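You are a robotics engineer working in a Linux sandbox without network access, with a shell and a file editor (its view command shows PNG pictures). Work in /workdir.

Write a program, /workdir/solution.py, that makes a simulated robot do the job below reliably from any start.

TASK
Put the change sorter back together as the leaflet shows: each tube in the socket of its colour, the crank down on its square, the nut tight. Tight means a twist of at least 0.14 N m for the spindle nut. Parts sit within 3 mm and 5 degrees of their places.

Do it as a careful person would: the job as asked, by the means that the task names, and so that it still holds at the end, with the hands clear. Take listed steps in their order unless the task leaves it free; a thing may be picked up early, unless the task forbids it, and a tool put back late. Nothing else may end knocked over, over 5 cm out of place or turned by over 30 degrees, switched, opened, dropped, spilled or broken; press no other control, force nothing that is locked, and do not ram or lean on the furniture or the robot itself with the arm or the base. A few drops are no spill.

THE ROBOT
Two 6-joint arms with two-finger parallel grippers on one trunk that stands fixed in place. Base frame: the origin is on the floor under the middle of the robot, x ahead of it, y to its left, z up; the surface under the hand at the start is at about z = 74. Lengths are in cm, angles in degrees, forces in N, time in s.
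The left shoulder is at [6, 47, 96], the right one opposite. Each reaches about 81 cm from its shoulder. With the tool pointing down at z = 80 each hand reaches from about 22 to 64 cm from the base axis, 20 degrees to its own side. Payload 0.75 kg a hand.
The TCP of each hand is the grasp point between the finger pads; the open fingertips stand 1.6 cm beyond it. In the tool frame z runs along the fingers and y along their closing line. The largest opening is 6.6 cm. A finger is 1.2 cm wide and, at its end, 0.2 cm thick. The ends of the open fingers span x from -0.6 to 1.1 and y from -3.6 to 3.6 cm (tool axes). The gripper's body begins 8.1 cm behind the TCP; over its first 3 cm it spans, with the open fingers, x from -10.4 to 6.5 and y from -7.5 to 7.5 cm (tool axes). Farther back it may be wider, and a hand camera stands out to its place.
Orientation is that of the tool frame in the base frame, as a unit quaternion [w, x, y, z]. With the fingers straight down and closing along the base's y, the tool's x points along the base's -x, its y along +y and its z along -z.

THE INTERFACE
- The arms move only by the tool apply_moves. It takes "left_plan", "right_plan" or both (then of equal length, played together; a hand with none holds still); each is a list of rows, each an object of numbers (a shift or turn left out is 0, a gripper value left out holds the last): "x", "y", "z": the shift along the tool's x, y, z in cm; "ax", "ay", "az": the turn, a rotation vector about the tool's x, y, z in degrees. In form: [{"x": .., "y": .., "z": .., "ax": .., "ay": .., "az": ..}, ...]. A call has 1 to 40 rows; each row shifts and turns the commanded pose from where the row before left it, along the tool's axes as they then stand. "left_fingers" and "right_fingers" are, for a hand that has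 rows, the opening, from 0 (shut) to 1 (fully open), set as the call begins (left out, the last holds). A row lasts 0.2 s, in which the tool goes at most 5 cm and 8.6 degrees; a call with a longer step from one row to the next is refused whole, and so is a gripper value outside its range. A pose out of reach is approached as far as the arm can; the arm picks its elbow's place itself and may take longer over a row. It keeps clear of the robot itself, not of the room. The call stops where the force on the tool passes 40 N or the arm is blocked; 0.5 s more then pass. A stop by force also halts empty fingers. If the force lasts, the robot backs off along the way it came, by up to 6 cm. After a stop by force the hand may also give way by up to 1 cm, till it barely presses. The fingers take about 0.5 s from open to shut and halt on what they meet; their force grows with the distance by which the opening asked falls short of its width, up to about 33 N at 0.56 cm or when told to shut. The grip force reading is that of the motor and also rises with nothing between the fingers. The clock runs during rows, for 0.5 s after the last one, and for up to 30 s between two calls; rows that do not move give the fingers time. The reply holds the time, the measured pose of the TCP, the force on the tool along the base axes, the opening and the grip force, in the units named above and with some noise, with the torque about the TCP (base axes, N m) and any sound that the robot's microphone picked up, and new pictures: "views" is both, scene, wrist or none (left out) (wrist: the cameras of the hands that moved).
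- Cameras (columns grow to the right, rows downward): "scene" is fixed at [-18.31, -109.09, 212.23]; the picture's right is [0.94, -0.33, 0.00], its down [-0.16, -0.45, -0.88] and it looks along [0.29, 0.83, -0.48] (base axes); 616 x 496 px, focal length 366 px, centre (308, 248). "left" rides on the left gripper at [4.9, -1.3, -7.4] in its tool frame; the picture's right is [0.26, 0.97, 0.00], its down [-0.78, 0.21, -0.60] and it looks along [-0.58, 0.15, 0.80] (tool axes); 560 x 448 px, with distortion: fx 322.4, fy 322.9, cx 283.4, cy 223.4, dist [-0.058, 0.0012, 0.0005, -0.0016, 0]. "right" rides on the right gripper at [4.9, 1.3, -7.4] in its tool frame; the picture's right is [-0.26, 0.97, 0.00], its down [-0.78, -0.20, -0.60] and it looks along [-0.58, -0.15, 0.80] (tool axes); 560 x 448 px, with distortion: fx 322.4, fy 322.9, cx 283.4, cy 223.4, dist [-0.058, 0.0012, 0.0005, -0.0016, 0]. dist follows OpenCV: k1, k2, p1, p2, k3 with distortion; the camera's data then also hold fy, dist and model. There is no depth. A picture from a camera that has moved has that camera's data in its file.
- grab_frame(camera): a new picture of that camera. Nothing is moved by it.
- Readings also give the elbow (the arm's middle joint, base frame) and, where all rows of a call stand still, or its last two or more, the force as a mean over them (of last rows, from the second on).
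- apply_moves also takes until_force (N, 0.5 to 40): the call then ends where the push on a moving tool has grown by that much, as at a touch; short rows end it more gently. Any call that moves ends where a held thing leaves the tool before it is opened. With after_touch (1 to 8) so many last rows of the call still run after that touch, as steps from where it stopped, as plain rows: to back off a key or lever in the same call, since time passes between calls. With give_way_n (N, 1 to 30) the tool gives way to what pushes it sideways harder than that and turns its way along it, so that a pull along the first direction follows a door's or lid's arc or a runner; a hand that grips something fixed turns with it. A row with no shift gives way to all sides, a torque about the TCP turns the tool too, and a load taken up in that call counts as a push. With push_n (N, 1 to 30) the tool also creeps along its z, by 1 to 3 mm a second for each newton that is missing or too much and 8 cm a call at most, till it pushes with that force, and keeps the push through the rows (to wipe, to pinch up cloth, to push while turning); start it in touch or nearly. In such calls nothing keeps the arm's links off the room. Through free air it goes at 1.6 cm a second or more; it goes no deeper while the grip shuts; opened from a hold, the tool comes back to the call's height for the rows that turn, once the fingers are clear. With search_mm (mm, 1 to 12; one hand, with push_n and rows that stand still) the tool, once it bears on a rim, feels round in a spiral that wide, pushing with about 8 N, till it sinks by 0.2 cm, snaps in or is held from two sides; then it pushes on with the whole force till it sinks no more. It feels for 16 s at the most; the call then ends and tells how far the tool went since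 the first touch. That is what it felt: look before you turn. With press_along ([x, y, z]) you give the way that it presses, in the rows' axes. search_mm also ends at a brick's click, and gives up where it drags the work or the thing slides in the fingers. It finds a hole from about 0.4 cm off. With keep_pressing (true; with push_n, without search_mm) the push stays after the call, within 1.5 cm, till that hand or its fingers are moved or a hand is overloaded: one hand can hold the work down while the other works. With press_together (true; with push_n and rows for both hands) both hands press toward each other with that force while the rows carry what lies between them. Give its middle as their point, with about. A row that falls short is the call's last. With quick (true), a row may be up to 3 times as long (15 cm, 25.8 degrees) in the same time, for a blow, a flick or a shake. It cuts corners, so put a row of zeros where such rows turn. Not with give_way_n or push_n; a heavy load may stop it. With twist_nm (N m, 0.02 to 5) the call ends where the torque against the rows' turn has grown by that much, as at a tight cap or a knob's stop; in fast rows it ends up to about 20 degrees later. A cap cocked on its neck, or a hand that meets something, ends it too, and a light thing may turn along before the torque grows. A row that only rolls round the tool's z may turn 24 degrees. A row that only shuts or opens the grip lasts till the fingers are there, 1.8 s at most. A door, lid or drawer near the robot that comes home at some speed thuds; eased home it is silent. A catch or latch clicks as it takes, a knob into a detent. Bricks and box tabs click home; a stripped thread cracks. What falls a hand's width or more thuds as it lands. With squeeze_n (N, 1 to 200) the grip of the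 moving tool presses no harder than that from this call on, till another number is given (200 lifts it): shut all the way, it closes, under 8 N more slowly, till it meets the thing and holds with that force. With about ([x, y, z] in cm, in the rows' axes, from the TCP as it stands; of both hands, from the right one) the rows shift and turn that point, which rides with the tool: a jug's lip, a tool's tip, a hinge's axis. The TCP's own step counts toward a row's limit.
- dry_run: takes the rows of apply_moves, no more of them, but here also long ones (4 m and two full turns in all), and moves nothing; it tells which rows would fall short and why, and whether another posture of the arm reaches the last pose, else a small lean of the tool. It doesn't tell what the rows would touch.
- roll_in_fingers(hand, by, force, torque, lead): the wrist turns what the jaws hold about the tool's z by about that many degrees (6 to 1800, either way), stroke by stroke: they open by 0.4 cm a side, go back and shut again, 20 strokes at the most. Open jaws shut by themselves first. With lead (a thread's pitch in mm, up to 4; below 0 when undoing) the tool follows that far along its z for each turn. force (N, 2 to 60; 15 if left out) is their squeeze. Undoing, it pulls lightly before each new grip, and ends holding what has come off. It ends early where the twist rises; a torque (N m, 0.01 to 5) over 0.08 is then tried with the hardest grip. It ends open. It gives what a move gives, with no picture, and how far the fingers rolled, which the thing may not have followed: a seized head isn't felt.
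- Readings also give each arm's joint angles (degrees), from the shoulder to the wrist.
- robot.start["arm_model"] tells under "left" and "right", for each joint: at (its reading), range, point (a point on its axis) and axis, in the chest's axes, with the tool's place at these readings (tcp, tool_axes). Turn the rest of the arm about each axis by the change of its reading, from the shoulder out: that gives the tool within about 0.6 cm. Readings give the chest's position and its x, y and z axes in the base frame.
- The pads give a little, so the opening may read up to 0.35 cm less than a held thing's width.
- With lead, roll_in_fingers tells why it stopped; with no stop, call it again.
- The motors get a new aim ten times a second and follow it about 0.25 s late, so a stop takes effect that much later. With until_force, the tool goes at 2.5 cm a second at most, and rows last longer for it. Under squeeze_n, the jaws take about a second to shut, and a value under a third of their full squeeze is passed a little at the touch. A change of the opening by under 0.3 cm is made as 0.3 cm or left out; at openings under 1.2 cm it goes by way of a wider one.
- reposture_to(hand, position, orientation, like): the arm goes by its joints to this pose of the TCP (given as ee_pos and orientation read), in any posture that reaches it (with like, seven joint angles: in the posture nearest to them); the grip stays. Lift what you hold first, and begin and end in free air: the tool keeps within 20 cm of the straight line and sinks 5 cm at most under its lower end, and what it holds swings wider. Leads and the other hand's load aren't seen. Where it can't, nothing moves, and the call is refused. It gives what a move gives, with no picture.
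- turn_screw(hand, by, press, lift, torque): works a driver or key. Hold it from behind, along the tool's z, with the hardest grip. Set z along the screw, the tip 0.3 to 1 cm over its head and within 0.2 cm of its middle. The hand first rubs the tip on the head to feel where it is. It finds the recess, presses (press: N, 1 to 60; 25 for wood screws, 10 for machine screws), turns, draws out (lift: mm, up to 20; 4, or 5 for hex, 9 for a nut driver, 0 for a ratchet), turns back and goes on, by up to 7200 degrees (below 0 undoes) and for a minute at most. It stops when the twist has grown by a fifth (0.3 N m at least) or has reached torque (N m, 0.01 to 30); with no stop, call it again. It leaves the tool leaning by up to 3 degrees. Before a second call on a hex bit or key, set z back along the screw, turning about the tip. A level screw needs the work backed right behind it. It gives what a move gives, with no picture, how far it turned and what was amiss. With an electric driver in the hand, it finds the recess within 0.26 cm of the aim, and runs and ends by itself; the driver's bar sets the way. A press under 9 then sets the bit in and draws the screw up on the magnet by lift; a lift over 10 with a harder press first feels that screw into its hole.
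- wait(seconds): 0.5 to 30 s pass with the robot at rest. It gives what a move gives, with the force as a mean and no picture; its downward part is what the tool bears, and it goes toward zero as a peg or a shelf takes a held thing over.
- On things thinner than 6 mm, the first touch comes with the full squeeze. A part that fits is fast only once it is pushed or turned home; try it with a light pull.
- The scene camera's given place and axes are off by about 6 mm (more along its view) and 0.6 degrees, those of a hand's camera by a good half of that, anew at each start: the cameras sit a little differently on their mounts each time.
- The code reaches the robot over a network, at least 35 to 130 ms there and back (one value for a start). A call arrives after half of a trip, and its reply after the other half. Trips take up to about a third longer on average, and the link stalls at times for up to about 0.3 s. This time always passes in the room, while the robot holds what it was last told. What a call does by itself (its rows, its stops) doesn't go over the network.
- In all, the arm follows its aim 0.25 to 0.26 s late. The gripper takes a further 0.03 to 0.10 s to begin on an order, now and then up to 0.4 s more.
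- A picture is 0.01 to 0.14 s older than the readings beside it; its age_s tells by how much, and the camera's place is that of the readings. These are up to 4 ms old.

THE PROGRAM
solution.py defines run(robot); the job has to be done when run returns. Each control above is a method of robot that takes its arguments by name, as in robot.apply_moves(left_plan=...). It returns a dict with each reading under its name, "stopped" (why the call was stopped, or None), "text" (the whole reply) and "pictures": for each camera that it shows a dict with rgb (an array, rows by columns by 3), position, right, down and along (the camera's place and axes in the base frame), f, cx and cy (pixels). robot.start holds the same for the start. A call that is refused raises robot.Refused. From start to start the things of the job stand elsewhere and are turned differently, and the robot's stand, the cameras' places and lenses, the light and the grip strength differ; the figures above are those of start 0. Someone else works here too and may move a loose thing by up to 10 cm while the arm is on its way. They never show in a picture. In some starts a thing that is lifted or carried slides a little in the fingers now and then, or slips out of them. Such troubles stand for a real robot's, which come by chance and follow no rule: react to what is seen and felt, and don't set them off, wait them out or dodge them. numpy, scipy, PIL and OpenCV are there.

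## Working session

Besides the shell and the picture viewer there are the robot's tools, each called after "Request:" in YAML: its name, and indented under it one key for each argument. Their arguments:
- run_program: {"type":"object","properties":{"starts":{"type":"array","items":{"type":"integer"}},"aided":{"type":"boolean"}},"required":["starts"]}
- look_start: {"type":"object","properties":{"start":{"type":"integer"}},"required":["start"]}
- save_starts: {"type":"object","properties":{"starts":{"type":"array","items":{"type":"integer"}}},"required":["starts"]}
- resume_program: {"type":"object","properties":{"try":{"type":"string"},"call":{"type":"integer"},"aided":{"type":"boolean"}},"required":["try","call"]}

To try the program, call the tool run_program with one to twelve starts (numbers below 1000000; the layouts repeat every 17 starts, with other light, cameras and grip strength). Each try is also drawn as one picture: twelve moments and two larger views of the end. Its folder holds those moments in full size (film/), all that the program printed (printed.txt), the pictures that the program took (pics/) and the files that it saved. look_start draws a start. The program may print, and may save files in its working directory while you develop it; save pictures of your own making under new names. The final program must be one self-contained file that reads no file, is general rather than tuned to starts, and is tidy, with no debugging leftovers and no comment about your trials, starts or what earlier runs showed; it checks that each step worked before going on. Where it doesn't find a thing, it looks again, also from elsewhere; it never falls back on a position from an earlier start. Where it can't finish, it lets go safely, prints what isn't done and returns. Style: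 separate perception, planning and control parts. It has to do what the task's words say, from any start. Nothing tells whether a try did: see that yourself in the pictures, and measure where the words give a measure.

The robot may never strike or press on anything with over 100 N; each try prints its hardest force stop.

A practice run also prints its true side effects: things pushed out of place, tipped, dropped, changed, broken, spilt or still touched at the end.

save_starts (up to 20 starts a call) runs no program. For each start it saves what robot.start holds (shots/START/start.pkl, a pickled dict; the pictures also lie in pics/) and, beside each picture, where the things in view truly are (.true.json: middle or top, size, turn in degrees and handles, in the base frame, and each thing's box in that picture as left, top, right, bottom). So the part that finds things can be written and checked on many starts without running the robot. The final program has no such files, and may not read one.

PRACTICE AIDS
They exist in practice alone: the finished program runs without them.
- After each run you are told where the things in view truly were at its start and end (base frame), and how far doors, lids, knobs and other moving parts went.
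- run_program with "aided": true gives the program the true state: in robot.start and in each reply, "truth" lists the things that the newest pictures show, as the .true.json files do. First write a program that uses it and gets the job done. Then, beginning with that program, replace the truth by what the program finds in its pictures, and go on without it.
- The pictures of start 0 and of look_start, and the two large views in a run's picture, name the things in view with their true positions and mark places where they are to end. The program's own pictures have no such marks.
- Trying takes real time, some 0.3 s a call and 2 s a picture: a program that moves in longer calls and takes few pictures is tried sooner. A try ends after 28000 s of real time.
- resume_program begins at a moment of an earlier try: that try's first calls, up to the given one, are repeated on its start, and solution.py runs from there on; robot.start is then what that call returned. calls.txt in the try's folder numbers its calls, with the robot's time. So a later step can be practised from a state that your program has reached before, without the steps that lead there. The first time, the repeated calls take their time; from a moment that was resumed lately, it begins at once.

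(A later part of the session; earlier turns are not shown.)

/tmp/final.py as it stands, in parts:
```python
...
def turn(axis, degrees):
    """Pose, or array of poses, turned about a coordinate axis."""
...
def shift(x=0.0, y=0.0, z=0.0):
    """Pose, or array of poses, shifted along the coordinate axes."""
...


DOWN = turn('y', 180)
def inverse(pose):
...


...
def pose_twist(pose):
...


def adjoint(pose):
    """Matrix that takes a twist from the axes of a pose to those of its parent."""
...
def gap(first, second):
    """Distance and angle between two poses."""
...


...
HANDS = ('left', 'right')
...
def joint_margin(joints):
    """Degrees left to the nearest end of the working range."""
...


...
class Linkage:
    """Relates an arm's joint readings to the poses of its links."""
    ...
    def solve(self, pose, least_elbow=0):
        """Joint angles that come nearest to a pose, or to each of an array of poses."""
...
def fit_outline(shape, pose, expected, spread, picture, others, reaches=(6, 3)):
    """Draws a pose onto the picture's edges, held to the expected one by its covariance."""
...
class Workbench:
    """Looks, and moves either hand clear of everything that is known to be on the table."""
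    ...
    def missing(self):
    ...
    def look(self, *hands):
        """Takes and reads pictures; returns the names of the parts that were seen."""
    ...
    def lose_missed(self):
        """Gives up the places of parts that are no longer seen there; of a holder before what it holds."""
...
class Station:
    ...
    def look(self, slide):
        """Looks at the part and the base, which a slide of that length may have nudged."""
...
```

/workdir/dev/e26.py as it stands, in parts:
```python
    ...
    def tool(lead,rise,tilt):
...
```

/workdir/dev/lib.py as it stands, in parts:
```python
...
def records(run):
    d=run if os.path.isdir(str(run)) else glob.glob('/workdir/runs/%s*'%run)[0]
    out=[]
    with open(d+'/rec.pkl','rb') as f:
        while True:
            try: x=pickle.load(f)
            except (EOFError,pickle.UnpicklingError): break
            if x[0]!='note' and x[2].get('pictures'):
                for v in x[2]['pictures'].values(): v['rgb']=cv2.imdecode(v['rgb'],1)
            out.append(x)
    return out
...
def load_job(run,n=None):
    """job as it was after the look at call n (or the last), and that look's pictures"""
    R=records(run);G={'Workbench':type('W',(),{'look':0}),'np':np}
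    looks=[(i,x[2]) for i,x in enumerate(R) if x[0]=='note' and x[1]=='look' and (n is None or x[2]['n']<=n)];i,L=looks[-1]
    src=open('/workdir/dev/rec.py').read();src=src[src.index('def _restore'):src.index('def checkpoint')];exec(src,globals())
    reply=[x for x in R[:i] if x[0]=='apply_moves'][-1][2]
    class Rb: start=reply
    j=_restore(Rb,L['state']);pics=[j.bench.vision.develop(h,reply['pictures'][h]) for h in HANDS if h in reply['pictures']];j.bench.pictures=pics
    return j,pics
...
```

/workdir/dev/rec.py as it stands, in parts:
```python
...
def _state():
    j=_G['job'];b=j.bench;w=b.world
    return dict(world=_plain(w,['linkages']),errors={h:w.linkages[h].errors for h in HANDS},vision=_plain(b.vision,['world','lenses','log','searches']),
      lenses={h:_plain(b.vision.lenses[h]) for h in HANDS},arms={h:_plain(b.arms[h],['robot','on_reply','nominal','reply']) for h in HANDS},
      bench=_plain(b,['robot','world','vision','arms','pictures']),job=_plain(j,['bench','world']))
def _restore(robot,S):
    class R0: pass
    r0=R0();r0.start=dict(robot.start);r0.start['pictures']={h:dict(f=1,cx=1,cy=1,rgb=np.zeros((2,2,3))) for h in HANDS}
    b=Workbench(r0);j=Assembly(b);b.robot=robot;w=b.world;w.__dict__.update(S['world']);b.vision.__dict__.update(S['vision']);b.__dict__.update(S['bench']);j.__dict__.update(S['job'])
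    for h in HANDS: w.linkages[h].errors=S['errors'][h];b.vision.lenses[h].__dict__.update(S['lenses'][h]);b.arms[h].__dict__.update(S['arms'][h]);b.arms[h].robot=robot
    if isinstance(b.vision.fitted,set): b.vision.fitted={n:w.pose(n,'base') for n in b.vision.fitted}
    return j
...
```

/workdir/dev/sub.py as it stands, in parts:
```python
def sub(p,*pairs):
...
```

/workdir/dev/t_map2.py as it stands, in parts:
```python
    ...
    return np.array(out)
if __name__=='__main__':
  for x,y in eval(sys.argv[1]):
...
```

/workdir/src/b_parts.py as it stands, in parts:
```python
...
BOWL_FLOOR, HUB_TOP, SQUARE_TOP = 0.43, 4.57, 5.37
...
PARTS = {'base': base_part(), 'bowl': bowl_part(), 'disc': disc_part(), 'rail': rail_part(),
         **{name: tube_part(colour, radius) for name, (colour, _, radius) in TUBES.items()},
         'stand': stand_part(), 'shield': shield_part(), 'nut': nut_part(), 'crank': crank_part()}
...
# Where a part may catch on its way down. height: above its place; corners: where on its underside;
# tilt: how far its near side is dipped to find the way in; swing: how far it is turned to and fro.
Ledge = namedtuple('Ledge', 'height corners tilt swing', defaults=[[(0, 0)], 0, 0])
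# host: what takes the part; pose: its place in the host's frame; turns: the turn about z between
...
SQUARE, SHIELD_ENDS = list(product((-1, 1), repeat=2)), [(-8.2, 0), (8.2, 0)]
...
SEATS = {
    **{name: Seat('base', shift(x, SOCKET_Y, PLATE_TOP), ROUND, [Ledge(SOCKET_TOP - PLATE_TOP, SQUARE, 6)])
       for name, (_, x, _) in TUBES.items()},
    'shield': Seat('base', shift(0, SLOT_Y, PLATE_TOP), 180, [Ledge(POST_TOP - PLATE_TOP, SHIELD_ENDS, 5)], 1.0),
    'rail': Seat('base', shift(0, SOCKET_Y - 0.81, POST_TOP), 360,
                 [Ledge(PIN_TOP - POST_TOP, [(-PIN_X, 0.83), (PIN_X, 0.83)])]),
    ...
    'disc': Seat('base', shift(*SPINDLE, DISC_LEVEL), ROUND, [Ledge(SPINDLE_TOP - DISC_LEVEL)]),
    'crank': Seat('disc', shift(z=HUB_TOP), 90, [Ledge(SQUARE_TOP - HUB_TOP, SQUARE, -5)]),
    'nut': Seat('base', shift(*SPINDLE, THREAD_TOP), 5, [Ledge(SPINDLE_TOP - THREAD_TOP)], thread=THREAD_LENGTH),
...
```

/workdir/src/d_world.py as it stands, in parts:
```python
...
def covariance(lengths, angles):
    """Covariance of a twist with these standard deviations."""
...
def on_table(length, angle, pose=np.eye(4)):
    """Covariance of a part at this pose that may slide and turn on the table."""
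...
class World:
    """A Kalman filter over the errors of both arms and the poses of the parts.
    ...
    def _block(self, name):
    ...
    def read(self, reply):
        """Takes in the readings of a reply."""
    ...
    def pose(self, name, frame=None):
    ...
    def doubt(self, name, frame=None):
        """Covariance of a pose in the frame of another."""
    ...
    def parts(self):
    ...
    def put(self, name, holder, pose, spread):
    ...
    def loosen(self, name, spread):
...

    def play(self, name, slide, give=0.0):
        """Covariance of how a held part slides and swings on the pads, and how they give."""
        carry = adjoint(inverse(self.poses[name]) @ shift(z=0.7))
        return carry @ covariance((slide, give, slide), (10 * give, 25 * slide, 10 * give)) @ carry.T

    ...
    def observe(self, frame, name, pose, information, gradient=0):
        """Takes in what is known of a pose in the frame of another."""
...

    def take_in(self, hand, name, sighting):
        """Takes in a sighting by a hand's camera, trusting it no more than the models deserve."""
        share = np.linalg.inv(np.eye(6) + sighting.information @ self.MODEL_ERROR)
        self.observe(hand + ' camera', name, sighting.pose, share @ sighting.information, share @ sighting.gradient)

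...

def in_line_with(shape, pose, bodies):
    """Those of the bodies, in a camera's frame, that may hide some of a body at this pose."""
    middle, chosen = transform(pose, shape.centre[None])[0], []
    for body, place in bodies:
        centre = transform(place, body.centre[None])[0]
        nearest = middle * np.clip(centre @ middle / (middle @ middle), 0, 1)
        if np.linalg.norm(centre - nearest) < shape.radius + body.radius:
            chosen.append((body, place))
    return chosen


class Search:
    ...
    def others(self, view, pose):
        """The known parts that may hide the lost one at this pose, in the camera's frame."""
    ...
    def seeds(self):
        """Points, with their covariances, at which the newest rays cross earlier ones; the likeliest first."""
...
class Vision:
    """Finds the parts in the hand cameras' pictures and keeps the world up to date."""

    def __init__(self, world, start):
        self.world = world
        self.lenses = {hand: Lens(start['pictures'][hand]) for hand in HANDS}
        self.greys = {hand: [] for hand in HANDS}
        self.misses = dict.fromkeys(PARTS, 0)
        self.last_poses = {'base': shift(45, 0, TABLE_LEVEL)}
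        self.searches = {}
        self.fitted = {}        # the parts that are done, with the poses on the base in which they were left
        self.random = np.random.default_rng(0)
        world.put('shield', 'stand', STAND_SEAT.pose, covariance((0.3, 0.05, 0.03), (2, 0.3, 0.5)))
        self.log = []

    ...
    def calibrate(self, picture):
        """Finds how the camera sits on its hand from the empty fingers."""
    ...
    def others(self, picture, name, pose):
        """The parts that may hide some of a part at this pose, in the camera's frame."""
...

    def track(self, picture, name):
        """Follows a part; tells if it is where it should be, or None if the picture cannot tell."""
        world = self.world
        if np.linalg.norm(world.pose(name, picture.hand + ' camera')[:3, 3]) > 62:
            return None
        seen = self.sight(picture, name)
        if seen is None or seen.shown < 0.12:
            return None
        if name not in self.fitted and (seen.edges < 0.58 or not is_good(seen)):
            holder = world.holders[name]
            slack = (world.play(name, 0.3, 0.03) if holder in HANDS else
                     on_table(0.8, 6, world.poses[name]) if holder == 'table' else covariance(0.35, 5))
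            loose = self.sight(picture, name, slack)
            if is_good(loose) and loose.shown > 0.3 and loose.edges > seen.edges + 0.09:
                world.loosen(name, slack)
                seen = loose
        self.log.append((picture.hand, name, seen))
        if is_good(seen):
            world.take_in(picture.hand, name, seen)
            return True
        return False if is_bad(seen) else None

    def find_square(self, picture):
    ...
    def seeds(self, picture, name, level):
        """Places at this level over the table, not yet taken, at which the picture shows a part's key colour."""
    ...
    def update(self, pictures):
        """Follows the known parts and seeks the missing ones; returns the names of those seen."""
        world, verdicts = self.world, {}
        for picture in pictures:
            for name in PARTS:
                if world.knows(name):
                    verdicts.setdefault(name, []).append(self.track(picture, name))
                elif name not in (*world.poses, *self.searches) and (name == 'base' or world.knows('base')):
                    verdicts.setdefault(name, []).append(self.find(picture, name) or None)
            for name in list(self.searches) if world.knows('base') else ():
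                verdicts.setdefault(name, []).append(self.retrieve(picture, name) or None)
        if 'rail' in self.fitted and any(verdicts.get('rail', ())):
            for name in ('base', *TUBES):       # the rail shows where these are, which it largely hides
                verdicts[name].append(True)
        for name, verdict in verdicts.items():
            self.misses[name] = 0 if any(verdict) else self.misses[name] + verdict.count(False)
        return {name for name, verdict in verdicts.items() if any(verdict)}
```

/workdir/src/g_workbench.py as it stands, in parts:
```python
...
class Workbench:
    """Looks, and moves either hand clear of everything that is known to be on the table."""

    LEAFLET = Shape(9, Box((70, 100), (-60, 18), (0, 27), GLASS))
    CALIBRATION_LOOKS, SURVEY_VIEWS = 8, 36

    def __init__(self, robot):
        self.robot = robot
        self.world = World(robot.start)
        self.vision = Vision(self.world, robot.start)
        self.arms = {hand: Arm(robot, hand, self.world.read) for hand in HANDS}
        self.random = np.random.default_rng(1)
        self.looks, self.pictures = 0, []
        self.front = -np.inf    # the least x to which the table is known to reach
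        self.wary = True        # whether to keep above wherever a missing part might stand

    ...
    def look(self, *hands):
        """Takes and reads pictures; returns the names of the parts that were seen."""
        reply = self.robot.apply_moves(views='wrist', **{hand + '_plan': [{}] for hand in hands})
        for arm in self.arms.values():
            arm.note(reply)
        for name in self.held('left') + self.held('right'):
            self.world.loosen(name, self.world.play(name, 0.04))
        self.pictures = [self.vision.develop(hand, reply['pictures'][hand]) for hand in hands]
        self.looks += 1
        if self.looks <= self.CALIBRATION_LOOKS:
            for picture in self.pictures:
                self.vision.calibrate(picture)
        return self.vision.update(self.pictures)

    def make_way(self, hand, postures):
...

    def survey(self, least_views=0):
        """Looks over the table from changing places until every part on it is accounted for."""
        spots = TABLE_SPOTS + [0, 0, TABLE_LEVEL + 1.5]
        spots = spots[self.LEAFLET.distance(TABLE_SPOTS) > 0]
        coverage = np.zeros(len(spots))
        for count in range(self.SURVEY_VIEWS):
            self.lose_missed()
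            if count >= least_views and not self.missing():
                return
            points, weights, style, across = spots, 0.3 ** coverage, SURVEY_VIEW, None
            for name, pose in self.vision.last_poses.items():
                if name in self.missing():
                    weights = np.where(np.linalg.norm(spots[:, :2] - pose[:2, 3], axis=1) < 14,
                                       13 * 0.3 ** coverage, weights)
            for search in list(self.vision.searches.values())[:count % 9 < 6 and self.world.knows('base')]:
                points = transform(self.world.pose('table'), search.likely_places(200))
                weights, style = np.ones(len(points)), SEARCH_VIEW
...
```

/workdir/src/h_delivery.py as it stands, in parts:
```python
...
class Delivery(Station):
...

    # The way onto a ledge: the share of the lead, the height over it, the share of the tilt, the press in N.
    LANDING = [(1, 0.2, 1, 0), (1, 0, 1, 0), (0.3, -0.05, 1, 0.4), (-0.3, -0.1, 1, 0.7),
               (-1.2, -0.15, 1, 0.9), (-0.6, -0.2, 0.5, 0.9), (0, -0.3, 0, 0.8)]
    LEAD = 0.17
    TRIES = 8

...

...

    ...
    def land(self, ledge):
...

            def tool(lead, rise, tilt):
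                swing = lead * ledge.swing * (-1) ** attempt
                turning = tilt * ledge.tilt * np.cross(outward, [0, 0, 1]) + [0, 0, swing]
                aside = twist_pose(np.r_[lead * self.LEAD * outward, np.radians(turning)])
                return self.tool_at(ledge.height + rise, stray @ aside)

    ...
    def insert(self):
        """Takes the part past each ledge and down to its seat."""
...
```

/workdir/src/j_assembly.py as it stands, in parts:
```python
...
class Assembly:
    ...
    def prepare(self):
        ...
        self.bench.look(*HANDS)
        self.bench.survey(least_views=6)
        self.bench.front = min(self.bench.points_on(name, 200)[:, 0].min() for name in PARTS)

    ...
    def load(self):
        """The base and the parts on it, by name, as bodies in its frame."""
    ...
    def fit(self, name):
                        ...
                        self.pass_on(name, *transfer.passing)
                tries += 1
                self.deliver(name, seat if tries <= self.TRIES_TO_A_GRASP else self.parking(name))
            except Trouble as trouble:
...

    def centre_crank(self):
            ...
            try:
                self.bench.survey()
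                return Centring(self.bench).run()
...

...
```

View /workdir/v/a.png

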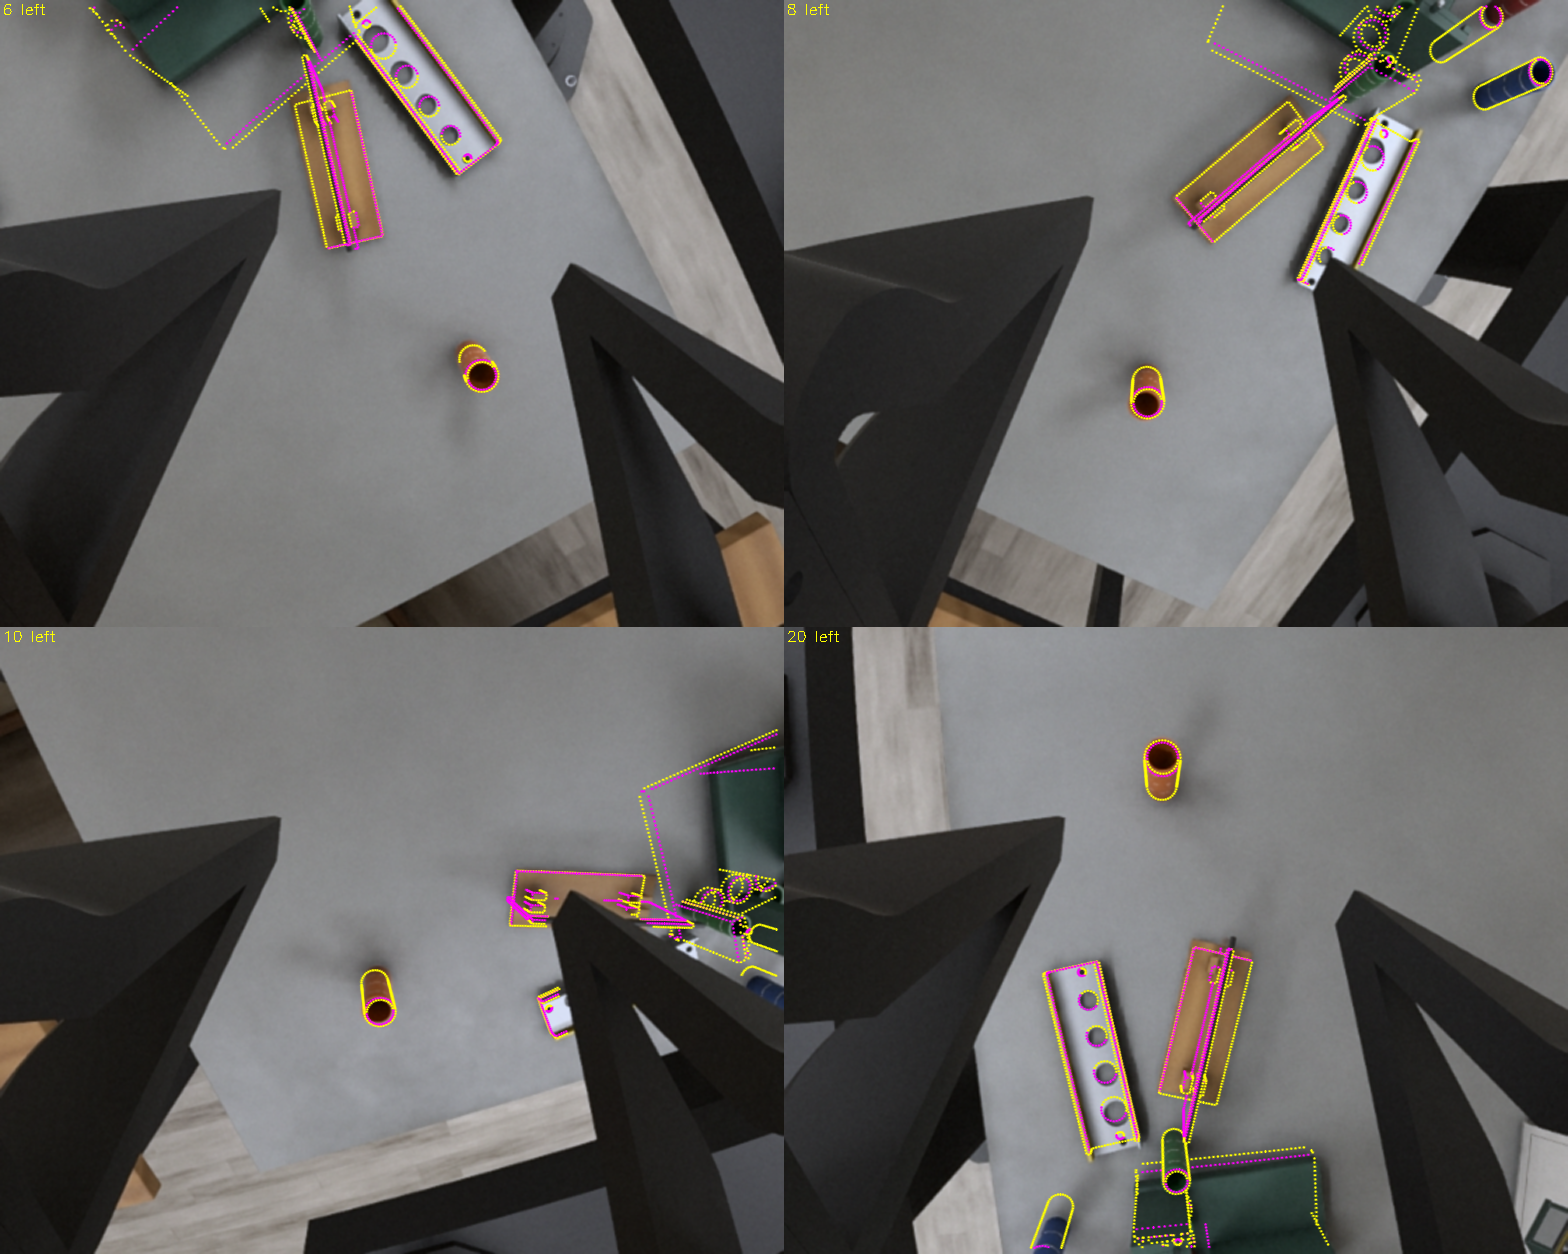

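```bash
cd /workdir/dev; mkdir -p ../surveys; cat > mksurv.py <<'E'
"""dev: cuts the surveys out of the runs, with the calibration at the end of each run"""
from lib import *
for d in sorted(glob.glob('/workdir/runs/0[345]*')):
    out='/workdir/surveys/'+os.path.basename(d)+'.pkl'
    if os.path.exists(out) or not os.path.exists(d+'/rec.pkl') or not os.path.exists(d+'/log.txt'): continue
    R=[];looks=[]
    with open(d+'/rec.pkl','rb') as f:
        while True:
            try: x=pickle.load(f)
            except Exception: break
            if x[0]=='note':
                if x[1]=='look': looks=looks[:14]+[x[2]]
            elif len(R)<40: R.append(x[2])
    L=open(d+'/log.txt').read().splitlines()
    first=[int(l.split()[0]) for l in L if 'surveyed' in l or ' pick ' in l]
    if not first or R[0]['clock']>5 or not looks or looks[-1]['n']<150: continue
    n=first[0];S=[l for l in looks if l['n']<=n][-1]['state']
    pickle.dump(dict(replies=R[:n+1],end=looks[-1]['state'],then=S),open(out,'wb'))
E
python3 mksurv.py; ls ../surveys | wc -l; du -sh ../surveys; cat > t_surv0.py <<'E'
from lib import *
for f in sorted(glob.glob('/workdir/surveys/*')):
    D=pickle.load(open(f,'rb'));s='';w=D['then']['world'];sd=np.sqrt(np.abs(np.diag(w['spread'])))
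    e={h:D['then']['errors'][h][0]-D['end']['errors'][h][0] for h in HANDS}
    for h in HANDS: s+=' %s %s /%s'%(h[0],e[h].round(1),sd[w['slots'][h]][[0,3,4,5]].round(1))
    print(os.path.basename(f)[:12],len(D['replies']),s,'!!!' if max(np.abs(x).max() for x in e.values())>1.2 else '')
E
python3 t_surv0.py
```

```text
37
146M	../surveys
032_start49. 18  l [-0.1 -0.1  0.4 -0.1 -0.2 -0.1] /[0.1 0.2 0.2 0.2] r [-0.   1.  -1.6 -0.2  0.7  0.6] /[0.1 0.2 0.3 0.2] !!!
035_start56. 18  l [ 0.  -0.4  0.4 -0.  -0.1  0.1] /[0.2 0.2 0.3 0.3] r [-0.1  0.3 -0.3  0.1  0.2 -0.2] /[0.2 0.2 0.3 0.2] 
035_start61. 18  l [ 0.1  0.5 -0.2 -0.1  0.1  0.1] /[0.2 0.2 0.3 0.3] r [-0.3  0.6 -0.4 -0.1 -0.1 -0.3] /[0.2 0.1 0.2 0.3] 
041_start340 18  l [ 0.2  0.1  0.2 -0.  -0.2  0.4] /[0.2 0.2 0.2 0.2] r [-0.1  0.2 -0.   0.1  0.1 -0.3] /[0.1 0.2 0.2 0.3] 
041_start341 18  l [ 0.   0.3 -0.2 -0.1  0.2  0. ] /[0.2 0.2 0.3 0.3] r [-0.3  0.4 -0.4 -0.1  0.2 -0.3] /[0.2 0.2 0.2 0.3] 
041_start342 18  l [ 0.1  0.1 -0.3 -0.1 -0.2  0.3] /[0.2 0.2 0.2 0.3] r [ 0.1  0.1  0.1  0.  -0.   0.1] /[0.2 0.1 0.2 0.2] 
041_start343 18  l [ 0.1  0.4 -0.3 -0.3 -0.1  0.5] /[0.2 0.2 0.2 0.3] r [-0.3  0.3 -0.4  0.1  0.4 -0.3] /[0.2 0.2 0.3 0.3] 
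041_start344 18  l [-0.2  0.3 -0.4  0.   0.4 -0.5] /[0.2 0.2 0.2 0.3] r [ 0.2  0.2  0.2  0.2  0.4 -0.3] /[0.2 0.2 0.2 0.2] 
041_start345 18  l [ 0.8 -0.5  0.9 -0.6 -0.7  1.1] /[0.2 0.2 0.2 0.3] r [-0.2  0.5 -0.4  0.2  0.3 -0.3] /[0.2 0.2 0.2 0.2] 
041_start347 18  l [ 0.1  0.3 -0.1  0.1 -0.1 -0.1] /[0.2 0.2 0.2 0.3] r [-0.1  0.7 -0.7 -0.2 -0.1 -0.4] /[0.2 0.2 0.2 0.2] 
041_start348 18  l [ 0.3 -0.   0.1  0.2  0.3  0.1] /[0.2 0.2 0.3 0.3] r [-0.1  0.3 -0.1  0.1  0.2 -0.1] /[0.3 0.2 0.3 0.3] 
041_start349 18  l [ 0.  -0.2 -0.  -0.1 -0.4  0.1] /[0.2 0.2 0.2 0.3] r [-0.1 -0.  -0.2  0.   0.1 -0.3] /[0.2 0.2 0.2 0.3] 
041_start350 18  l [-0.1  0.1  0.1 -0.   0.  -0.3] /[0.2 0.2 0.2 0.3] r [-0.   0.2 -0.4 -0.   0.  -0.1] /[0.2 0.1 0.2 0.2] 
041_start351 18  l [-0.1 -0.1  0.1 -0.4 -0.1  0.1] /[0.2 0.2 0.3 0.2] r [-0.1 -0.1 -0.4  0.2  0.4 -0.2] /[0.2 0.2 0.3 0.3] 
042_start408 18  l [ 0.2  0.1  0.1 -0.   0.   0.3] /[0.2 0.2 0.2 0.2] r [ 0.   0.1  0.2  0.  -0.2  0. ] /[0.1 0.2 0.2 0.2] 
042_start425 18  l [-0.   0.1  0.1 -0.  -0.2  0.2] /[0.2 0.2 0.2 0.2] r [-0.   0.1  0.  -0.  -0.2  0. ] /[0.1 0.2 0.3 0.2] 
042_start442 21  l [ 0.   0.2  0.1  0.1 -0.1  0.2] /[0.2 0.1 0.2 0.2] r [-0.   0.2 -0.1  0.1  0.2  0. ] /[0.2 0.2 0.3 0.3] 
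042_start459 18  l [ 0.1  0.2  0.2 -0.1 -0.3  0.4] /[0.2 0.2 0.2 0.2] r [-0.1  0.3 -0.2 -0.2  0.   0. ] /[0.1 0.1 0.2 0.2] 
045_start352 18  l [ 0.2  0.3 -0.2  0.1  0.   0.1] /[0.2 0.2 0.2 0.2] r [-0.2  0.8 -0.9  0.4  0.2  0. ] /[0.2 0.2 0.3 0.3] 
045_start353 18  l [ 0.   0.2 -0.4 -0.   0.1  0.1] /[0.2 0.2 0.2 0.3] r [-0.1  0.2  0.   0.  -0.1  0.1] /[0.1 0.2 0.2 0.2] 
045_start354 18  l [-0.3  0.  -0.2  0.8 -0.2 -0.1] /[0.2 0.2 0.3 0.3] r [ 0.   0.3 -0.   0.3 -0.1 -0.2] /[0.2 0.2 0.3 0.3] 
045_start355 18  l [ 0.1 -0.   0.  -0.1  0.1 -0.2] /[0.2 0.2 0.2 0.2] r [-0.1  0.4 -0.3  0.1  0.3 -0.2] /[0.1 0.2 0.2 0.2] 
045_start357 18  l [-0.   0.   0.   0.1 -0.1  0.2] /[0.1 0.2 0.2 0.3] r [-0.  -0.1  0.1 -0.  -0.1  0.1] /[0.1 0.2 0.2 0.2] 
045_start358 18  l [ 0.2  0.2 -0.   0.2  0.2  0.1] /[0.2 0.2 0.3 0.3] r [ 0.2  1.  -1.2  0.3  0.5  0.2] /[0.2 0.2 0.3 0.3] 
045_start359 18  l [ 0.2  0.5 -0.7  0.   0.3  0.1] /[0.2 0.2 0.2 0.3] r [-0.3  0.2 -0.3  0.1  0.1 -0.1] /[0.2 0.2 0.2 0.2] 
045_start360 18  l [-0.   0.2 -0.2 -0.2  0.1 -0.1] /[0.1 0.2 0.2 0.2] r [-0.   0.3 -0.3  0.1  0.3 -0.1] /[0.1 0.2 0.2 0.2] 
045_start361 18  l [-0.  -0.1 -0.3  0.  -0.  -0.1] /[0.2 0.2 0.2 0.2] r [ 0.1  0.1  0.3  0.3  0.2 -0.2] /[0.2 0.2 0.2 0.2] 
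045_start362 18  l [ 0.2  0.1 -0.2 -0.1  0.2  0.3] /[0.2 0.2 0.2 0.2] r [ 0.   0.2 -0.   0.2 -0.1 -0.1] /[0.2 0.2 0.3 0.2] 
045_start363 18  l [ 0.1  0.4 -0.3  0.   0.   0.2] /[0.2 0.2 0.2 0.2] r [-0.3  0.6 -0.4  0.   0.3 -0.2] /[0.2 0.2 0.2 0.2] 
049_start512 18  l [-0.   0.7 -0.6  0.1 -0.2 -0.1] /[0.2 0.2 0.2 0.2] r [-0.1  0.3 -0.2  0.  -0.  -0. ] /[0.2 0.1 0.2 0.2] 
049_start514 18  l [-0.  -0.1 -0.1  0.2  0.2 -0.1] /[0.2 0.2 0.3 0.3] r [ 0.2  0.1  0.4  0.1  0.  -0.1] /[0.2 0.2 0.2 0.2] 
049_start515 21  l [ 2.1 -0.6  0.3 -1.9 -1.2 -0.3] /[0.5 0.2 0.3 0.3] r [-1.2 -0.4  0.3  0.1  0.2 -0.2] /[0.4 0.2 0.3 0.3] !!!
049_start517 18  l [-0.1  0.2  0.  -0.  -0.2 -0.1] /[0.2 0.2 0.3 0.2] r [ 0.1  0.1  0.1 -0.1 -0.1 -0.2] /[0.2 0.2 0.2 0.2] 
049_start518 18  l [ 0.  -0.   0.1  0.  -0.3 -0.2] /[0.1 0.2 0.3 0.2] r [ 0.   0.3  0.   0.  -0.1 -0.4] /[0.1 0.1 0.2 0.2] 
049_start520 18  l [-0.2 -0.1 -0.1  0.1  0.1 -0.4] /[0.2 0.2 0.2 0.3] r [-0.   0.2 -0.2  0.1  0.4 -0.1] /[0.2 0.2 0.2 0.2] 
049_start521 18  l [ 0.1 -0.1  0.2 -0.1  0.1  0.1] /[0.2 0.2 0.3 0.2] r [ 0.7 -0.  -0.6 -0.3  0.4  0.4] /[0.2 0.1 0.3 0.2] 
049_start526 18  l [-0.2  0.5 -0.   0.1 -0.4 -0. ] /[0.2 0.2 0.3 0.3] r [-0.2  0.7 -0.7 -0.   0.4 -0.3] /[0.2 0.2 0.2 0.3] 
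```

```bash
cd /workdir/dev; cat > t_surv.py <<'E'
"""dev: t_surv.py variant part nparts seeds... : replays the surveys, with other joint offsets for seeds > 0"""
from lib import *
import copy
def load(f):
    D=pickle.load(open(f,'rb'))
    for r in D['replies']:
        for v in (r.get('pictures') or {}).values(): v['rgb']=cv2.imdecode(v['rgb'],1)
    return D
def replay(D,seed,variant):
    class Rb: start=D['replies'][0]
    b=Workbench(Rb);w=b.world;rng=np.random.default_rng(seed);b.vision.random=rng
    if seed:
        for h in HANDS:
            w.linkages[h].errors[0]=D['end']['errors'][h][0]+rng.multivariate_normal(np.zeros(6),w._block(h)[:6,:6])
    variant.start(b);kept=[]
    for r in D['replies'][1:]:
        w.read(r);hands=[h for h in HANDS if h in (r.get('pictures') or {})]
        if hands:
            class Rb2:
                def apply_moves(**k): return r
            b.robot=Rb2;b.look(*hands);b.lose_missed();kept.append((r,b.pictures))
    variant.end(b,kept)
    return b,kept
def score(D,b,kept):
    w=b.world;rng=np.random.default_rng(0);out=[]
    for h in HANDS:
        L=Linkage(h);L.errors=D['end']['errors'][h].copy();L.errors[2]=0;M=Linkage(h);M.errors=w.linkages[h].errors.copy();M.errors[2]=0
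        J=L.solve(shift(45,0,92)@turn('z',rng.uniform(0,360,60))@turn('y',rng.uniform(0,45,60))@turn('z',rng.uniform(0,360,60))@DOWN);J=J[joint_margin(J)>3]
        A,B=L.tool(J)@D['end']['world']['poses'][h+' camera'],M.tool(J)@w.poses[h+' camera']
        out.append(np.sqrt(np.mean([gap(a,c)[1]**2 for a,c in zip(A,B)])))
    q=[]
    for r,pics in kept:
        w.read(r)
        for p in pics:
            for n in w.parts():
                T=w.pose(n,p.hand+' camera')
                s=fit_outline(PARTS[n].shape,T,T,covariance(0.1,0.15),p,b.vision.others(p,n,T),(4,3))
                if s and s.shown>0.25 and np.linalg.norm(T[:3,3])<62: q.append(s.edges)
    return out,np.mean(q),len(b.missing())
class Plain:
    def start(b): pass
    def end(b,kept): pass
_take=World.take_in
def rough(tilt,rng_share,shown=0):
    class V:
        def start(b):
            def take_in(self,hand,name,s):
                if name in HANDS: return _take(self,hand,name,s)
                if s.shown<shown and self.doubt(name,'table')[0,0]<25: return
                mid=shift(*PARTS[name].shape.centre);ray=inverse(s.pose@mid)[:3,3]
                C=covariance(0.05,tilt);C[:3,:3]+=np.outer(ray,ray)*rng_share**2;C=adjoint(mid)@C@adjoint(mid).T
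                share=np.linalg.inv(np.eye(6)+s.information@C)
                self.observe(hand+' camera',name,s.pose,share@s.information,share@s.gradient)
            World.take_in=take_in
        def end(b,kept):
            World.take_in=_take
            for r,pics in kept: b.world.read(r);b.vision.update(pics)
    return V
VARIANTS={'plain':Plain,'r3':rough(3,0.03),'r2':rough(2,0.02),'r3s':rough(3,0.03,0.4)}
if __name__=='__main__':
    v=VARIANTS[sys.argv[1]];F=sorted(glob.glob('/workdir/surveys/*'))
    F=F[int(sys.argv[2])::int(sys.argv[3])] if sys.argv[2].isdigit() else [f for f in F if any(k in f for k in sys.argv[2].split(','))]
    for f in F:
        D=load(f)
        for seed in map(int,sys.argv[4:]):
            t0=time.time();b,kept=replay(D,seed and seed*1000+int(f[-6:-4]),v);t=time.time()-t0;e,q,m=score(D,b,kept)
            print(sys.argv[1],os.path.basename(f)[:12],seed,'err %.2f %.2f q %.3f missing %d  %.0fs'%(*e,q,m,t),'!!!' if max(e)>1 else '',flush=True)
E
(timeout 500 python3 t_surv.py plain start515,start345,start354 0 0 1 2 > /tmp/s1.txt 2>&1 &); timeout 500 python3 t_surv.py r3 start515,start345,start354 0 0 1 2; cat /tmp/s1.txt
```

```text
r3 041_start345 0 err 0.28 0.30 q 0.653 missing 0  6s 
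r3 041_start345 1 err 0.37 0.26 q 0.653 missing 0  6s 
r3 041_start345 2 err 0.38 0.27 q 0.652 missing 0  6s 
r3 045_start354 0 err 0.44 0.33 q 0.705 missing 0  5s 
r3 045_start354 1 err 0.43 0.39 q 0.706 missing 0  5s 
r3 045_start354 2 err 0.41 0.36 q 0.706 missing 0  6s 
r3 049_start515 0 err 1.68 0.37 q 0.674 missing 0  6s !!!
r3 049_start515 1 err 1.71 0.35 q 0.675 missing 0  5s !!!
r3 049_start515 2 err 1.71 0.31 q 0.675 missing 0  5s !!!
plain 041_start345 0 err 0.62 0.22 q 0.643 missing 0  5s 
plain 041_start345 1 err 0.38 0.22 q 0.657 missing 0  5s 
plain 041_start345 2 err 0.38 0.27 q 0.654 missing 0  4s 
plain 045_start354 0 err 0.87 0.37 q 0.678 missing 0  5s 
plain 045_start354 1 err 0.77 0.52 q 0.679 missing 0  4s 
plain 045_start354 2 err 1.13 0.80 q 0.656 missing 0  4s !!!
plain 049_start515 0 err 3.66 1.16 q 0.505 missing 0  4s !!!
plain 049_start515 1 err 1.64 0.56 q 0.583 missing 0  4s !!!
plain 049_start515 2 err 1.99 0.61 q 0.571 missing 0  4s !!!
```

```bash
cd /workdir/dev; (timeout 1500 python3 t_surv.py plain 0 1 0 1 2 > /tmp/s1.txt 2>&1 &); timeout 1500 python3 t_surv.py r3 0 1 0 1 2 > /tmp/s2.txt 2>&1; echo done
```

```text
Still running in the background as job /tmp/bash_jobs.1000/1b36b27cdf52 (pid 7158).
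```

```bash
cd /workdir/dev; cat > cmp_surv.py <<'E'
import sys,numpy as np,collections
R={}
for f in sys.argv[1:]:
    R[f]={(w[1],w[2]):(float(w[4]),float(w[5]),float(w[7]),int(w[9])) for w in map(str.split,open(f)) if len(w)>9 and w[3]=='err'}
best=collections.defaultdict(float)
for r in R.values():
    for k,v in r.items(): best[k[0]]=max(best[k[0]],v[2])
for f,r in R.items():
    e=np.array([max(v[:2]) for k,v in r.items() if '515' not in k[0]]);dq=np.array([best[k[0]]-v[2] for k,v in r.items()])
    print(f,len(r),'err median %.2f p90 %.2f max %.2f'%(np.median(e),np.percentile(e,90),e.max()),'dq mean %.3f >.02: %d >.05: %d'%(dq.mean(),(dq>.02).sum(),(dq>.05).sum()),'missing',sum(v[3] for v in r.values()))
    for k,v in r.items():
        if best[k[0]]-v[2]>.02 or (max(v[:2])>0.9 and '515' not in k[0]) or v[3]: print('   ',k,v,'best %.3f'%best[k[0]])
E
python3 cmp_surv.py /tmp/s1.txt /tmp/s2.txt
```

```text
/tmp/s1.txt 111 err median 0.38 p90 0.57 max 1.13 dq mean 0.010 >.02: 14 >.05: 4 missing 1
    ('041_start341', '1') (0.19, 0.39, 0.642, 0) best 0.662
    ('041_start341', '2') (0.27, 0.51, 0.641, 0) best 0.662
    ('041_start342', '1') (0.39, 0.2, 0.736, 1) best 0.739
    ('041_start342', '2') (1.11, 0.65, 0.589, 0) best 0.739
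    ('041_start343', '2') (0.4, 0.36, 0.607, 0) best 0.636
    ('041_start348', '2') (0.68, 0.55, 0.601, 0) best 0.622
    ('045_start354', '0') (0.87, 0.37, 0.678, 0) best 0.706
    ('045_start354', '1') (0.77, 0.52, 0.679, 0) best 0.706
    ('045_start354', '2') (1.13, 0.8, 0.656, 0) best 0.706
    ('045_start358', '0') (0.3, 0.5, 0.638, 0) best 0.674
    ('045_start358', '1') (0.28, 0.33, 0.648, 0) best 0.674
    ('045_start358', '2') (0.76, 0.5, 0.638, 0) best 0.674
    ('049_start515', '0') (3.66, 1.16, 0.505, 0) best 0.675
    ('049_start515', '1') (1.64, 0.56, 0.583, 0) best 0.675
    ('049_start515', '2') (1.99, 0.61, 0.571, 0) best 0.675
/tmp/s2.txt 111 err median 0.35 p90 0.47 max 0.59 dq mean 0.002 >.02: 0 >.05: 0 missing 1
    ('045_start352', '2') (0.23, 0.28, 0.698, 1) best 0.698
```

```bash
cd /workdir/dev; cat sub.py; cp -r ../src ../src_old9; cat > t_heal.py <<'E'
from lib import *
run,n0,n1,share=sys.argv[1],int(sys.argv[2]),int(sys.argv[3]),float(sys.argv[4])
R=records(run);j,_=load_job(run,n0);w=j.world;b=j.bench;n=0
for h in HANDS: w._block(h)[:6,:6]+=np.diag(World.OFFSETS*share)**2
w.loosen('base',on_table(share,3*share));w.loosen('table',covariance((0,0,0.3*share),0))
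for x in R[1:]:
    if x[0]=='note': continue
    n+=1
    if n<=n0 or n>n1: continue
    r=x[2];w.read(r);hands=[h for h in HANDS if h in (r.get('pictures') or {})]
    if hands:
        class Rb2:
            def apply_moves(**k): return r
        b.robot=Rb2;b.vision.log=[];w.loosen('bowl',w.play('bowl',0.08,0.02));w.loosen('base',on_table(.03,.08));b.look(*hands)
        print(n,pose_twist(inverse(SEATS['bowl'].pose)@w.pose('bowl','base'))[:3],w.linkages['left'].errors[0].round(1),'T %.2f'%w.poses['table'][2,3],' '.join('%s:%s %.2f'%(h[0],m[:4],s.edges) for h,m,s in b.vision.log))
E
python3 t_heal.py 049_start515 197 250 0.4
```

```text
def sub(p,*pairs):
    p='/workdir/src/'+p if '/' not in p else p
    s=open(p).read()
    for a,b in pairs:
        assert s.count(a)==1,(p,a,s.count(a))
        s=s.replace(a,b)
    open(p,'w').write(s)
201 [1.15 0.47 8.72] [ 0.6 -0.1  0.6  0.1  0.2 -4. ] T 73.64 l:base 0.73 l:bowl 0.77 l:dime 0.69 l:penn 0.83 l:cran 0.59 r:bowl 0.44
203 [1.26 0.74 7.35] [ 0.6 -0.1  0.6  0.   0.1 -3.9] T 73.64 l:base 0.74 l:bowl 0.67 l:dime 0.67 l:penn 0.84 l:cran 0.59 r:bowl 0.34
207 [0.26 0.02 5.43] [ 0.6 -0.1  0.7  0.   0.1 -3.9] T 73.65 l:base 0.74 l:bowl 0.75 l:dime 0.66 l:penn 0.85 l:cran 0.59 r:bowl 0.38
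209 [0.24 0.06 2.94] [ 0.6 -0.2  0.7 -0.   0.1 -3.9] T 73.68 l:base 0.74 l:bowl 0.74 l:dime 0.67 l:penn 0.85 l:cran 0.61 r:bowl 0.38
211 [ 0.23 -0.01  0.5 ] [ 0.7 -0.2  0.7 -0.   0.1 -3.8] T 73.68 l:base 0.73 l:bowl 0.71 l:dime 0.68 l:penn 0.86 l:cran 0.60 r:bowl 0.39
215 [0.11 0.12 0.08] [ 0.6 -0.2  0.7 -0.   0.1 -3.8] T 73.68 l:base 0.73 l:bowl 0.73 l:dime 0.67 l:penn 0.83 l:cran 0.59 r:bowl 0.35
217 [0.11 0.12 0.23] [ 0.7 -0.2  0.8 -0.1  0.1 -3.7] T 73.68 l:base 0.74 l:bowl 0.75 l:dime 0.67 l:penn 0.86 l:cran 0.61 r:bowl 0.36
221 [0.11 0.12 0.1 ] [ 0.7 -0.2  0.8 -0.1  0.1 -3.7] T 73.68 l:base 0.74 l:bowl 0.74 l:dime 0.68 l:penn 0.86 l:cran 0.60 r:bowl 0.36
223 [ 0.15 -0.01  0.27] [ 0.7 -0.2  0.8 -0.1  0.1 -3.7] T 73.68 l:base 0.74 l:bowl 0.75 l:dime 0.68 l:penn 0.86 l:cran 0.61 r:bowl 0.38
226 [0.04 0.08 0.06] [ 0.7 -0.2  0.8 -0.1  0.1 -3.7] T 73.68 l:base 0.74 l:bowl 0.75 l:dime 0.68 l:penn 0.86 l:cran 0.61 r:bowl 0.38
228 [0.08 0.09 0.39] [ 0.7 -0.2  0.8 -0.1  0.1 -3.7] T 73.68 l:base 0.74 l:bowl 0.76 l:dime 0.69 l:penn 0.86 l:cran 0.61 r:bowl 0.37
232 [0.12 0.08 0.11] [ 0.7 -0.2  0.8 -0.1  0.1 -3.6] T 73.68 l:base 0.74 l:bowl 0.74 l:dime 0.68 l:penn 0.86 l:cran 0.61 r:bowl 0.40
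234 [ 0.12 -0.03  0.39] [ 0.7 -0.2  0.8 -0.1  0.1 -3.6] T 73.68 l:base 0.73 l:bowl 0.76 l:dime 0.69 l:penn 0.86 l:cran 0.61 r:bowl 0.39
237 [0.03 0.06 0.04] [ 0.7 -0.2  0.9 -0.1  0.1 -3.6] T 73.68 l:base 0.74 l:bowl 0.75 l:dime 0.68 l:penn 0.85 l:cran 0.61 r:bowl 0.39
239 [0.11 0.05 0.42] [ 0.7 -0.2  0.9 -0.1  0.1 -3.6] T 73.68 l:base 0.74 l:bowl 0.76 l:dime 0.69 l:penn 0.86 l:cran 0.63 r:bowl 0.39
242 [0.12 0.13 0.05] [ 0.7 -0.2  0.9 -0.1  0.  -3.6] T 73.68 l:base 0.74 l:bowl 0.74 l:dime 0.69 l:penn 0.85 l:cran 0.61 r:bowl 0.40
244 [0.18 0.05 0.34] [ 0.7 -0.2  0.9 -0.1  0.  -3.6] T 73.68 l:base 0.74 l:bowl 0.75 l:dime 0.70 l:penn 0.86 l:cran 0.62 r:bowl 0.39
247 [0.03 0.07 0.05] [ 0.7 -0.2  0.9 -0.1  0.  -3.6] T 73.68 l:base 0.74 l:bowl 0.75 l:dime 0.69 l:penn 0.85 l:cran 0.62 r:bowl 0.37
249 [0.07 0.06 0.42] [ 0.7 -0.2  0.9 -0.1  0.  -3.6] T 73.68 l:base 0.73 l:bowl 0.77 l:dime 0.69 l:penn 0.86 l:cran 0.61 r:bowl 0.39
```

```bash
cd /workdir/dev; cat > /tmp/p2.py <<'E'
import sys;sys.path.insert(0,'/workdir/dev')
from sub import sub
sub('b_parts.py',
("""# tilt: how far its near side is dipped to find the way in; swing: how far it is turned to and fro.
Ledge = namedtuple('Ledge', 'height corners tilt swing', defaults=[[(0, 0)], 0, 0])""",
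"""# tilt: how far its near side is dipped to find the way in; swing: how far it is turned aside at first;
# lead: how far beyond its place it is set down; draw: how far short of it the hand then aims.
Ledge = namedtuple('Ledge', 'height corners tilt swing lead draw', defaults=[[(0, 0)], 0, 0, 0.17, 0.2])"""),
("[Ledge(SQUARE_TOP - HUB_TOP, SQUARE, -5)]","[Ledge(SQUARE_TOP - HUB_TOP, SQUARE, -6, 0.9, 0.11, 0.5)]"))
sub('h_delivery.py',
("""    # The way onto a ledge: the share of the lead, the height over it, the share of the tilt, the press in N.
    LANDING = [(1, 0.2, 1, 0), (1, 0, 1, 0), (0.3, -0.05, 1, 0.4), (-0.3, -0.1, 1, 0.7),
               (-1.2, -0.15, 1, 0.9), (-0.6, -0.2, 0.5, 0.9), (0, -0.3, 0, 0.8)]
    LEAD = 0.17
""","""    # The way past a ledge: the share of its lead (or draw), the height over it, the share of its tilt, the press in N.
    LANDING = [(1, 0.2, 1, 0), (1, 0, 1, 0), (0.3, -0.05, 1, 0.4), (-0.3, -0.1, 1, 0.7), (-0.7, -0.1, 1, 0.7),
               (-1, -0.1, 1, 0.7), (-1, -0.15, 1, 0.8), (-0.5, -0.2, 0.5, 0.8), (0, -0.3, 0, 0.8)]
"""),
("""            def tool(lead, rise, tilt):
                swing = lead * ledge.swing * (-1) ** attempt
""","""            def tool(share, rise, tilt):
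                lead = share * (ledge.lead if share > 0 else ledge.draw)
                swing = lead / ledge.lead * ledge.swing * (-1) ** attempt
"""),
("np.r_[lead * self.LEAD * outward,","np.r_[lead * outward,"))
sub('d_world.py',
("""    def take_in(self, hand, name, sighting):
        \"\"\"Takes in a sighting by a hand's camera, trusting it no more than the models deserve.\"\"\"
        share = np.linalg.inv(np.eye(6) + sighting.information @ self.MODEL_ERROR)
""","""    def take_in(self, hand, name, sighting, error=MODEL_ERROR):
        \"\"\"Takes in a sighting by a hand's camera, which may be off by an error of this covariance.\"\"\"
        share = np.linalg.inv(np.eye(6) + sighting.information @ error)
"""),
("""    def play(self, name, slide, give=0.0):""","""    def unsettle(self, share):
        \"\"\"Doubts the arms' errors and the base's place anew, by this share of the doubt at the start.\"\"\"
        for hand in HANDS:
            self._block(hand)[:6, :6] += np.diag(share * self.OFFSETS) ** 2
        self.loosen('table', covariance((0, 0, 0.3 * share), 0))
        self.loosen('base', on_table(share, 3 * share))

    def play(self, name, slide, give=0.0):"""),
("""def in_line_with(shape, pose, bodies):""","""def bearing_error(shape, pose):
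    \"\"\"Covariance of a sighting of a body at this pose in a camera's frame, of which only the bearing is trusted.\"\"\"
    middle, error = shift(*shape.centre), covariance(0.05, 3)
    sight = inverse(pose @ middle)[:3, 3]
    error[:3, :3] += np.outer(sight, sight) * 0.03 ** 2
    return adjoint(middle) @ error @ adjoint(middle).T


def in_line_with(shape, pose, bodies):"""),
("""        self.random = np.random.default_rng(0)
        world.put('shield'""","""        self.rough = True       # whether the cameras may still be so far off that an outline is easily mistaken
        self.random = np.random.default_rng(0)
        world.put('shield'"""),
("""    def track(self, picture, name):""","""    def take_in(self, picture, name, seen):
        error = bearing_error(PARTS[name].shape, seen.pose) if self.rough else World.MODEL_ERROR
        self.world.take_in(picture.hand, name, seen, error)

    def track(self, picture, name):"""),
("""            world.take_in(picture.hand, name, seen)
            return True""","""            self.take_in(picture, name, seen)
            return True"""),
("""        world.take_in(picture.hand, name, seen)
        return True

    def retrieve""","""        self.take_in(picture, name, seen)
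        return True

    def retrieve"""),
("""        return {name for name, verdict in verdicts.items() if any(verdict)}
""","""        return {name for name, verdict in verdicts.items() if any(verdict)}

    def survey(self, reply, pictures):
        \"\"\"Reads the pictures of one of the first looks; after the last, all of them again and in full trust.\"\"\"
        for picture in pictures:
            self.calibrate(picture)
        self.first_looks.append((reply, pictures))
        seen = self.update(pictures)
        if len(self.first_looks) == self.ROUGH_LOOKS:
            self.rough, self.misses = False, dict.fromkeys(PARTS, 0)
            while self.first_looks:
                reply, pictures = self.first_looks.pop(0)
                self.world.read(reply)
                seen = self.update(pictures)
        return seen
""".replace('def survey','def get_bearings')),
("""    \"\"\"Finds the parts in the hand cameras' pictures and keeps the world up to date.\"\"\"
""","""    \"\"\"Finds the parts in the hand cameras' pictures and keeps the world up to date.\"\"\"

    ROUGH_LOOKS = 7
"""),
("""        self.rough = True  ""","""        self.first_looks = []
        self.rough = True  """))
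sub('g_workbench.py',
("    CALIBRATION_LOOKS, SURVEY_VIEWS = 8, 36\n","    SURVEY_VIEWS = 36\n"),
("        self.looks, self.pictures = 0, []\n","        self.pictures = []\n"),
("""        self.looks += 1
        if self.looks <= self.CALIBRATION_LOOKS:
            for picture in self.pictures:
                self.vision.calibrate(picture)
        return self.vision.update(self.pictures)
""","""        if self.vision.rough:
            return self.vision.get_bearings(reply, self.pictures)
        return self.vision.update(self.pictures)
"""),
("def survey(self, least_views=0):","def survey(self):"),
("if count >= least_views and not self.missing():","if not (self.vision.rough or self.missing()):"))
sub('j_assembly.py',("self.bench.survey(least_views=6)","self.bench.survey()"),
("""                tries += 1
""","""                if tries:
                    world.unsettle(0.3)
                tries += 1
"""))
sub('/workdir/dev/rec.py',("['world','lenses','log','searches']","['world','lenses','log','searches','first_looks']"),
("    if isinstance(b.vision.fitted,set)","    b.vision.rough=S['vision'].get('rough',False)\n    if isinstance(b.vision.fitted,set)"))
E
python3 /tmp/p2.py; grep -n "\.looks\|least_views\|LEAD" ../src/*.py; python3 - <<'E'
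import re
s=open('/workdir/dev/t_surv.py').read()
s=s[:s.index('_take=World.take_in')]+"VARIANTS={'plain':Plain}\n"+s[s.index("if __name__"):]
open('/workdir/dev/t_surv.py','w').write(s)
E
(timeout 500 python3 t_surv.py plain 0 4 3 > /tmp/s3.txt 2>&1 &) ; timeout 500 python3 t_surv.py plain start515,start345,start354,start342,start352 0 0 2; cat /tmp/s3.txt
```

```text
plain 041_start342 0 err 0.44 0.43 q 0.728 missing 0  6s 
plain 041_start342 2 err 0.31 0.28 q 0.736 missing 0  6s 
plain 041_start345 0 err 0.28 0.30 q 0.653 missing 0  6s 
plain 041_start345 2 err 0.38 0.27 q 0.652 missing 0  6s 
plain 045_start352 0 err 0.20 0.52 q 0.680 missing 0  6s 
plain 045_start352 2 err 0.23 0.28 q 0.698 missing 1  5s 
plain 045_start354 0 err 0.44 0.33 q 0.705 missing 0  6s 
plain 045_start354 2 err 0.41 0.36 q 0.706 missing 0  5s 
plain 049_start515 0 err 1.68 0.36 q 0.674 missing 0  6s !!!
plain 049_start515 2 err 1.71 0.31 q 0.675 missing 0  5s !!!
plain 032_start49. 3 err 0.35 0.57 q 0.724 missing 0  5s 
plain 041_start341 3 err 0.19 0.39 q 0.660 missing 0  5s 
plain 041_start345 3 err 0.34 0.28 q 0.653 missing 0  5s 
plain 041_start350 3 err 0.30 0.16 q 0.687 missing 0  5s 
plain 042_start442 3 err 0.16 0.25 q 0.694 missing 0  6s 
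plain 045_start354 3 err 0.40 0.34 q 0.705 missing 0  6s 
plain 045_start359 3 err 0.19 0.43 q 0.705 missing 0  6s 
plain 045_start363 3 err 0.24 0.33 q 0.679 missing 0  7s 
plain 049_start517 3 err 0.21 0.36 q 0.694 missing 0  5s 
```

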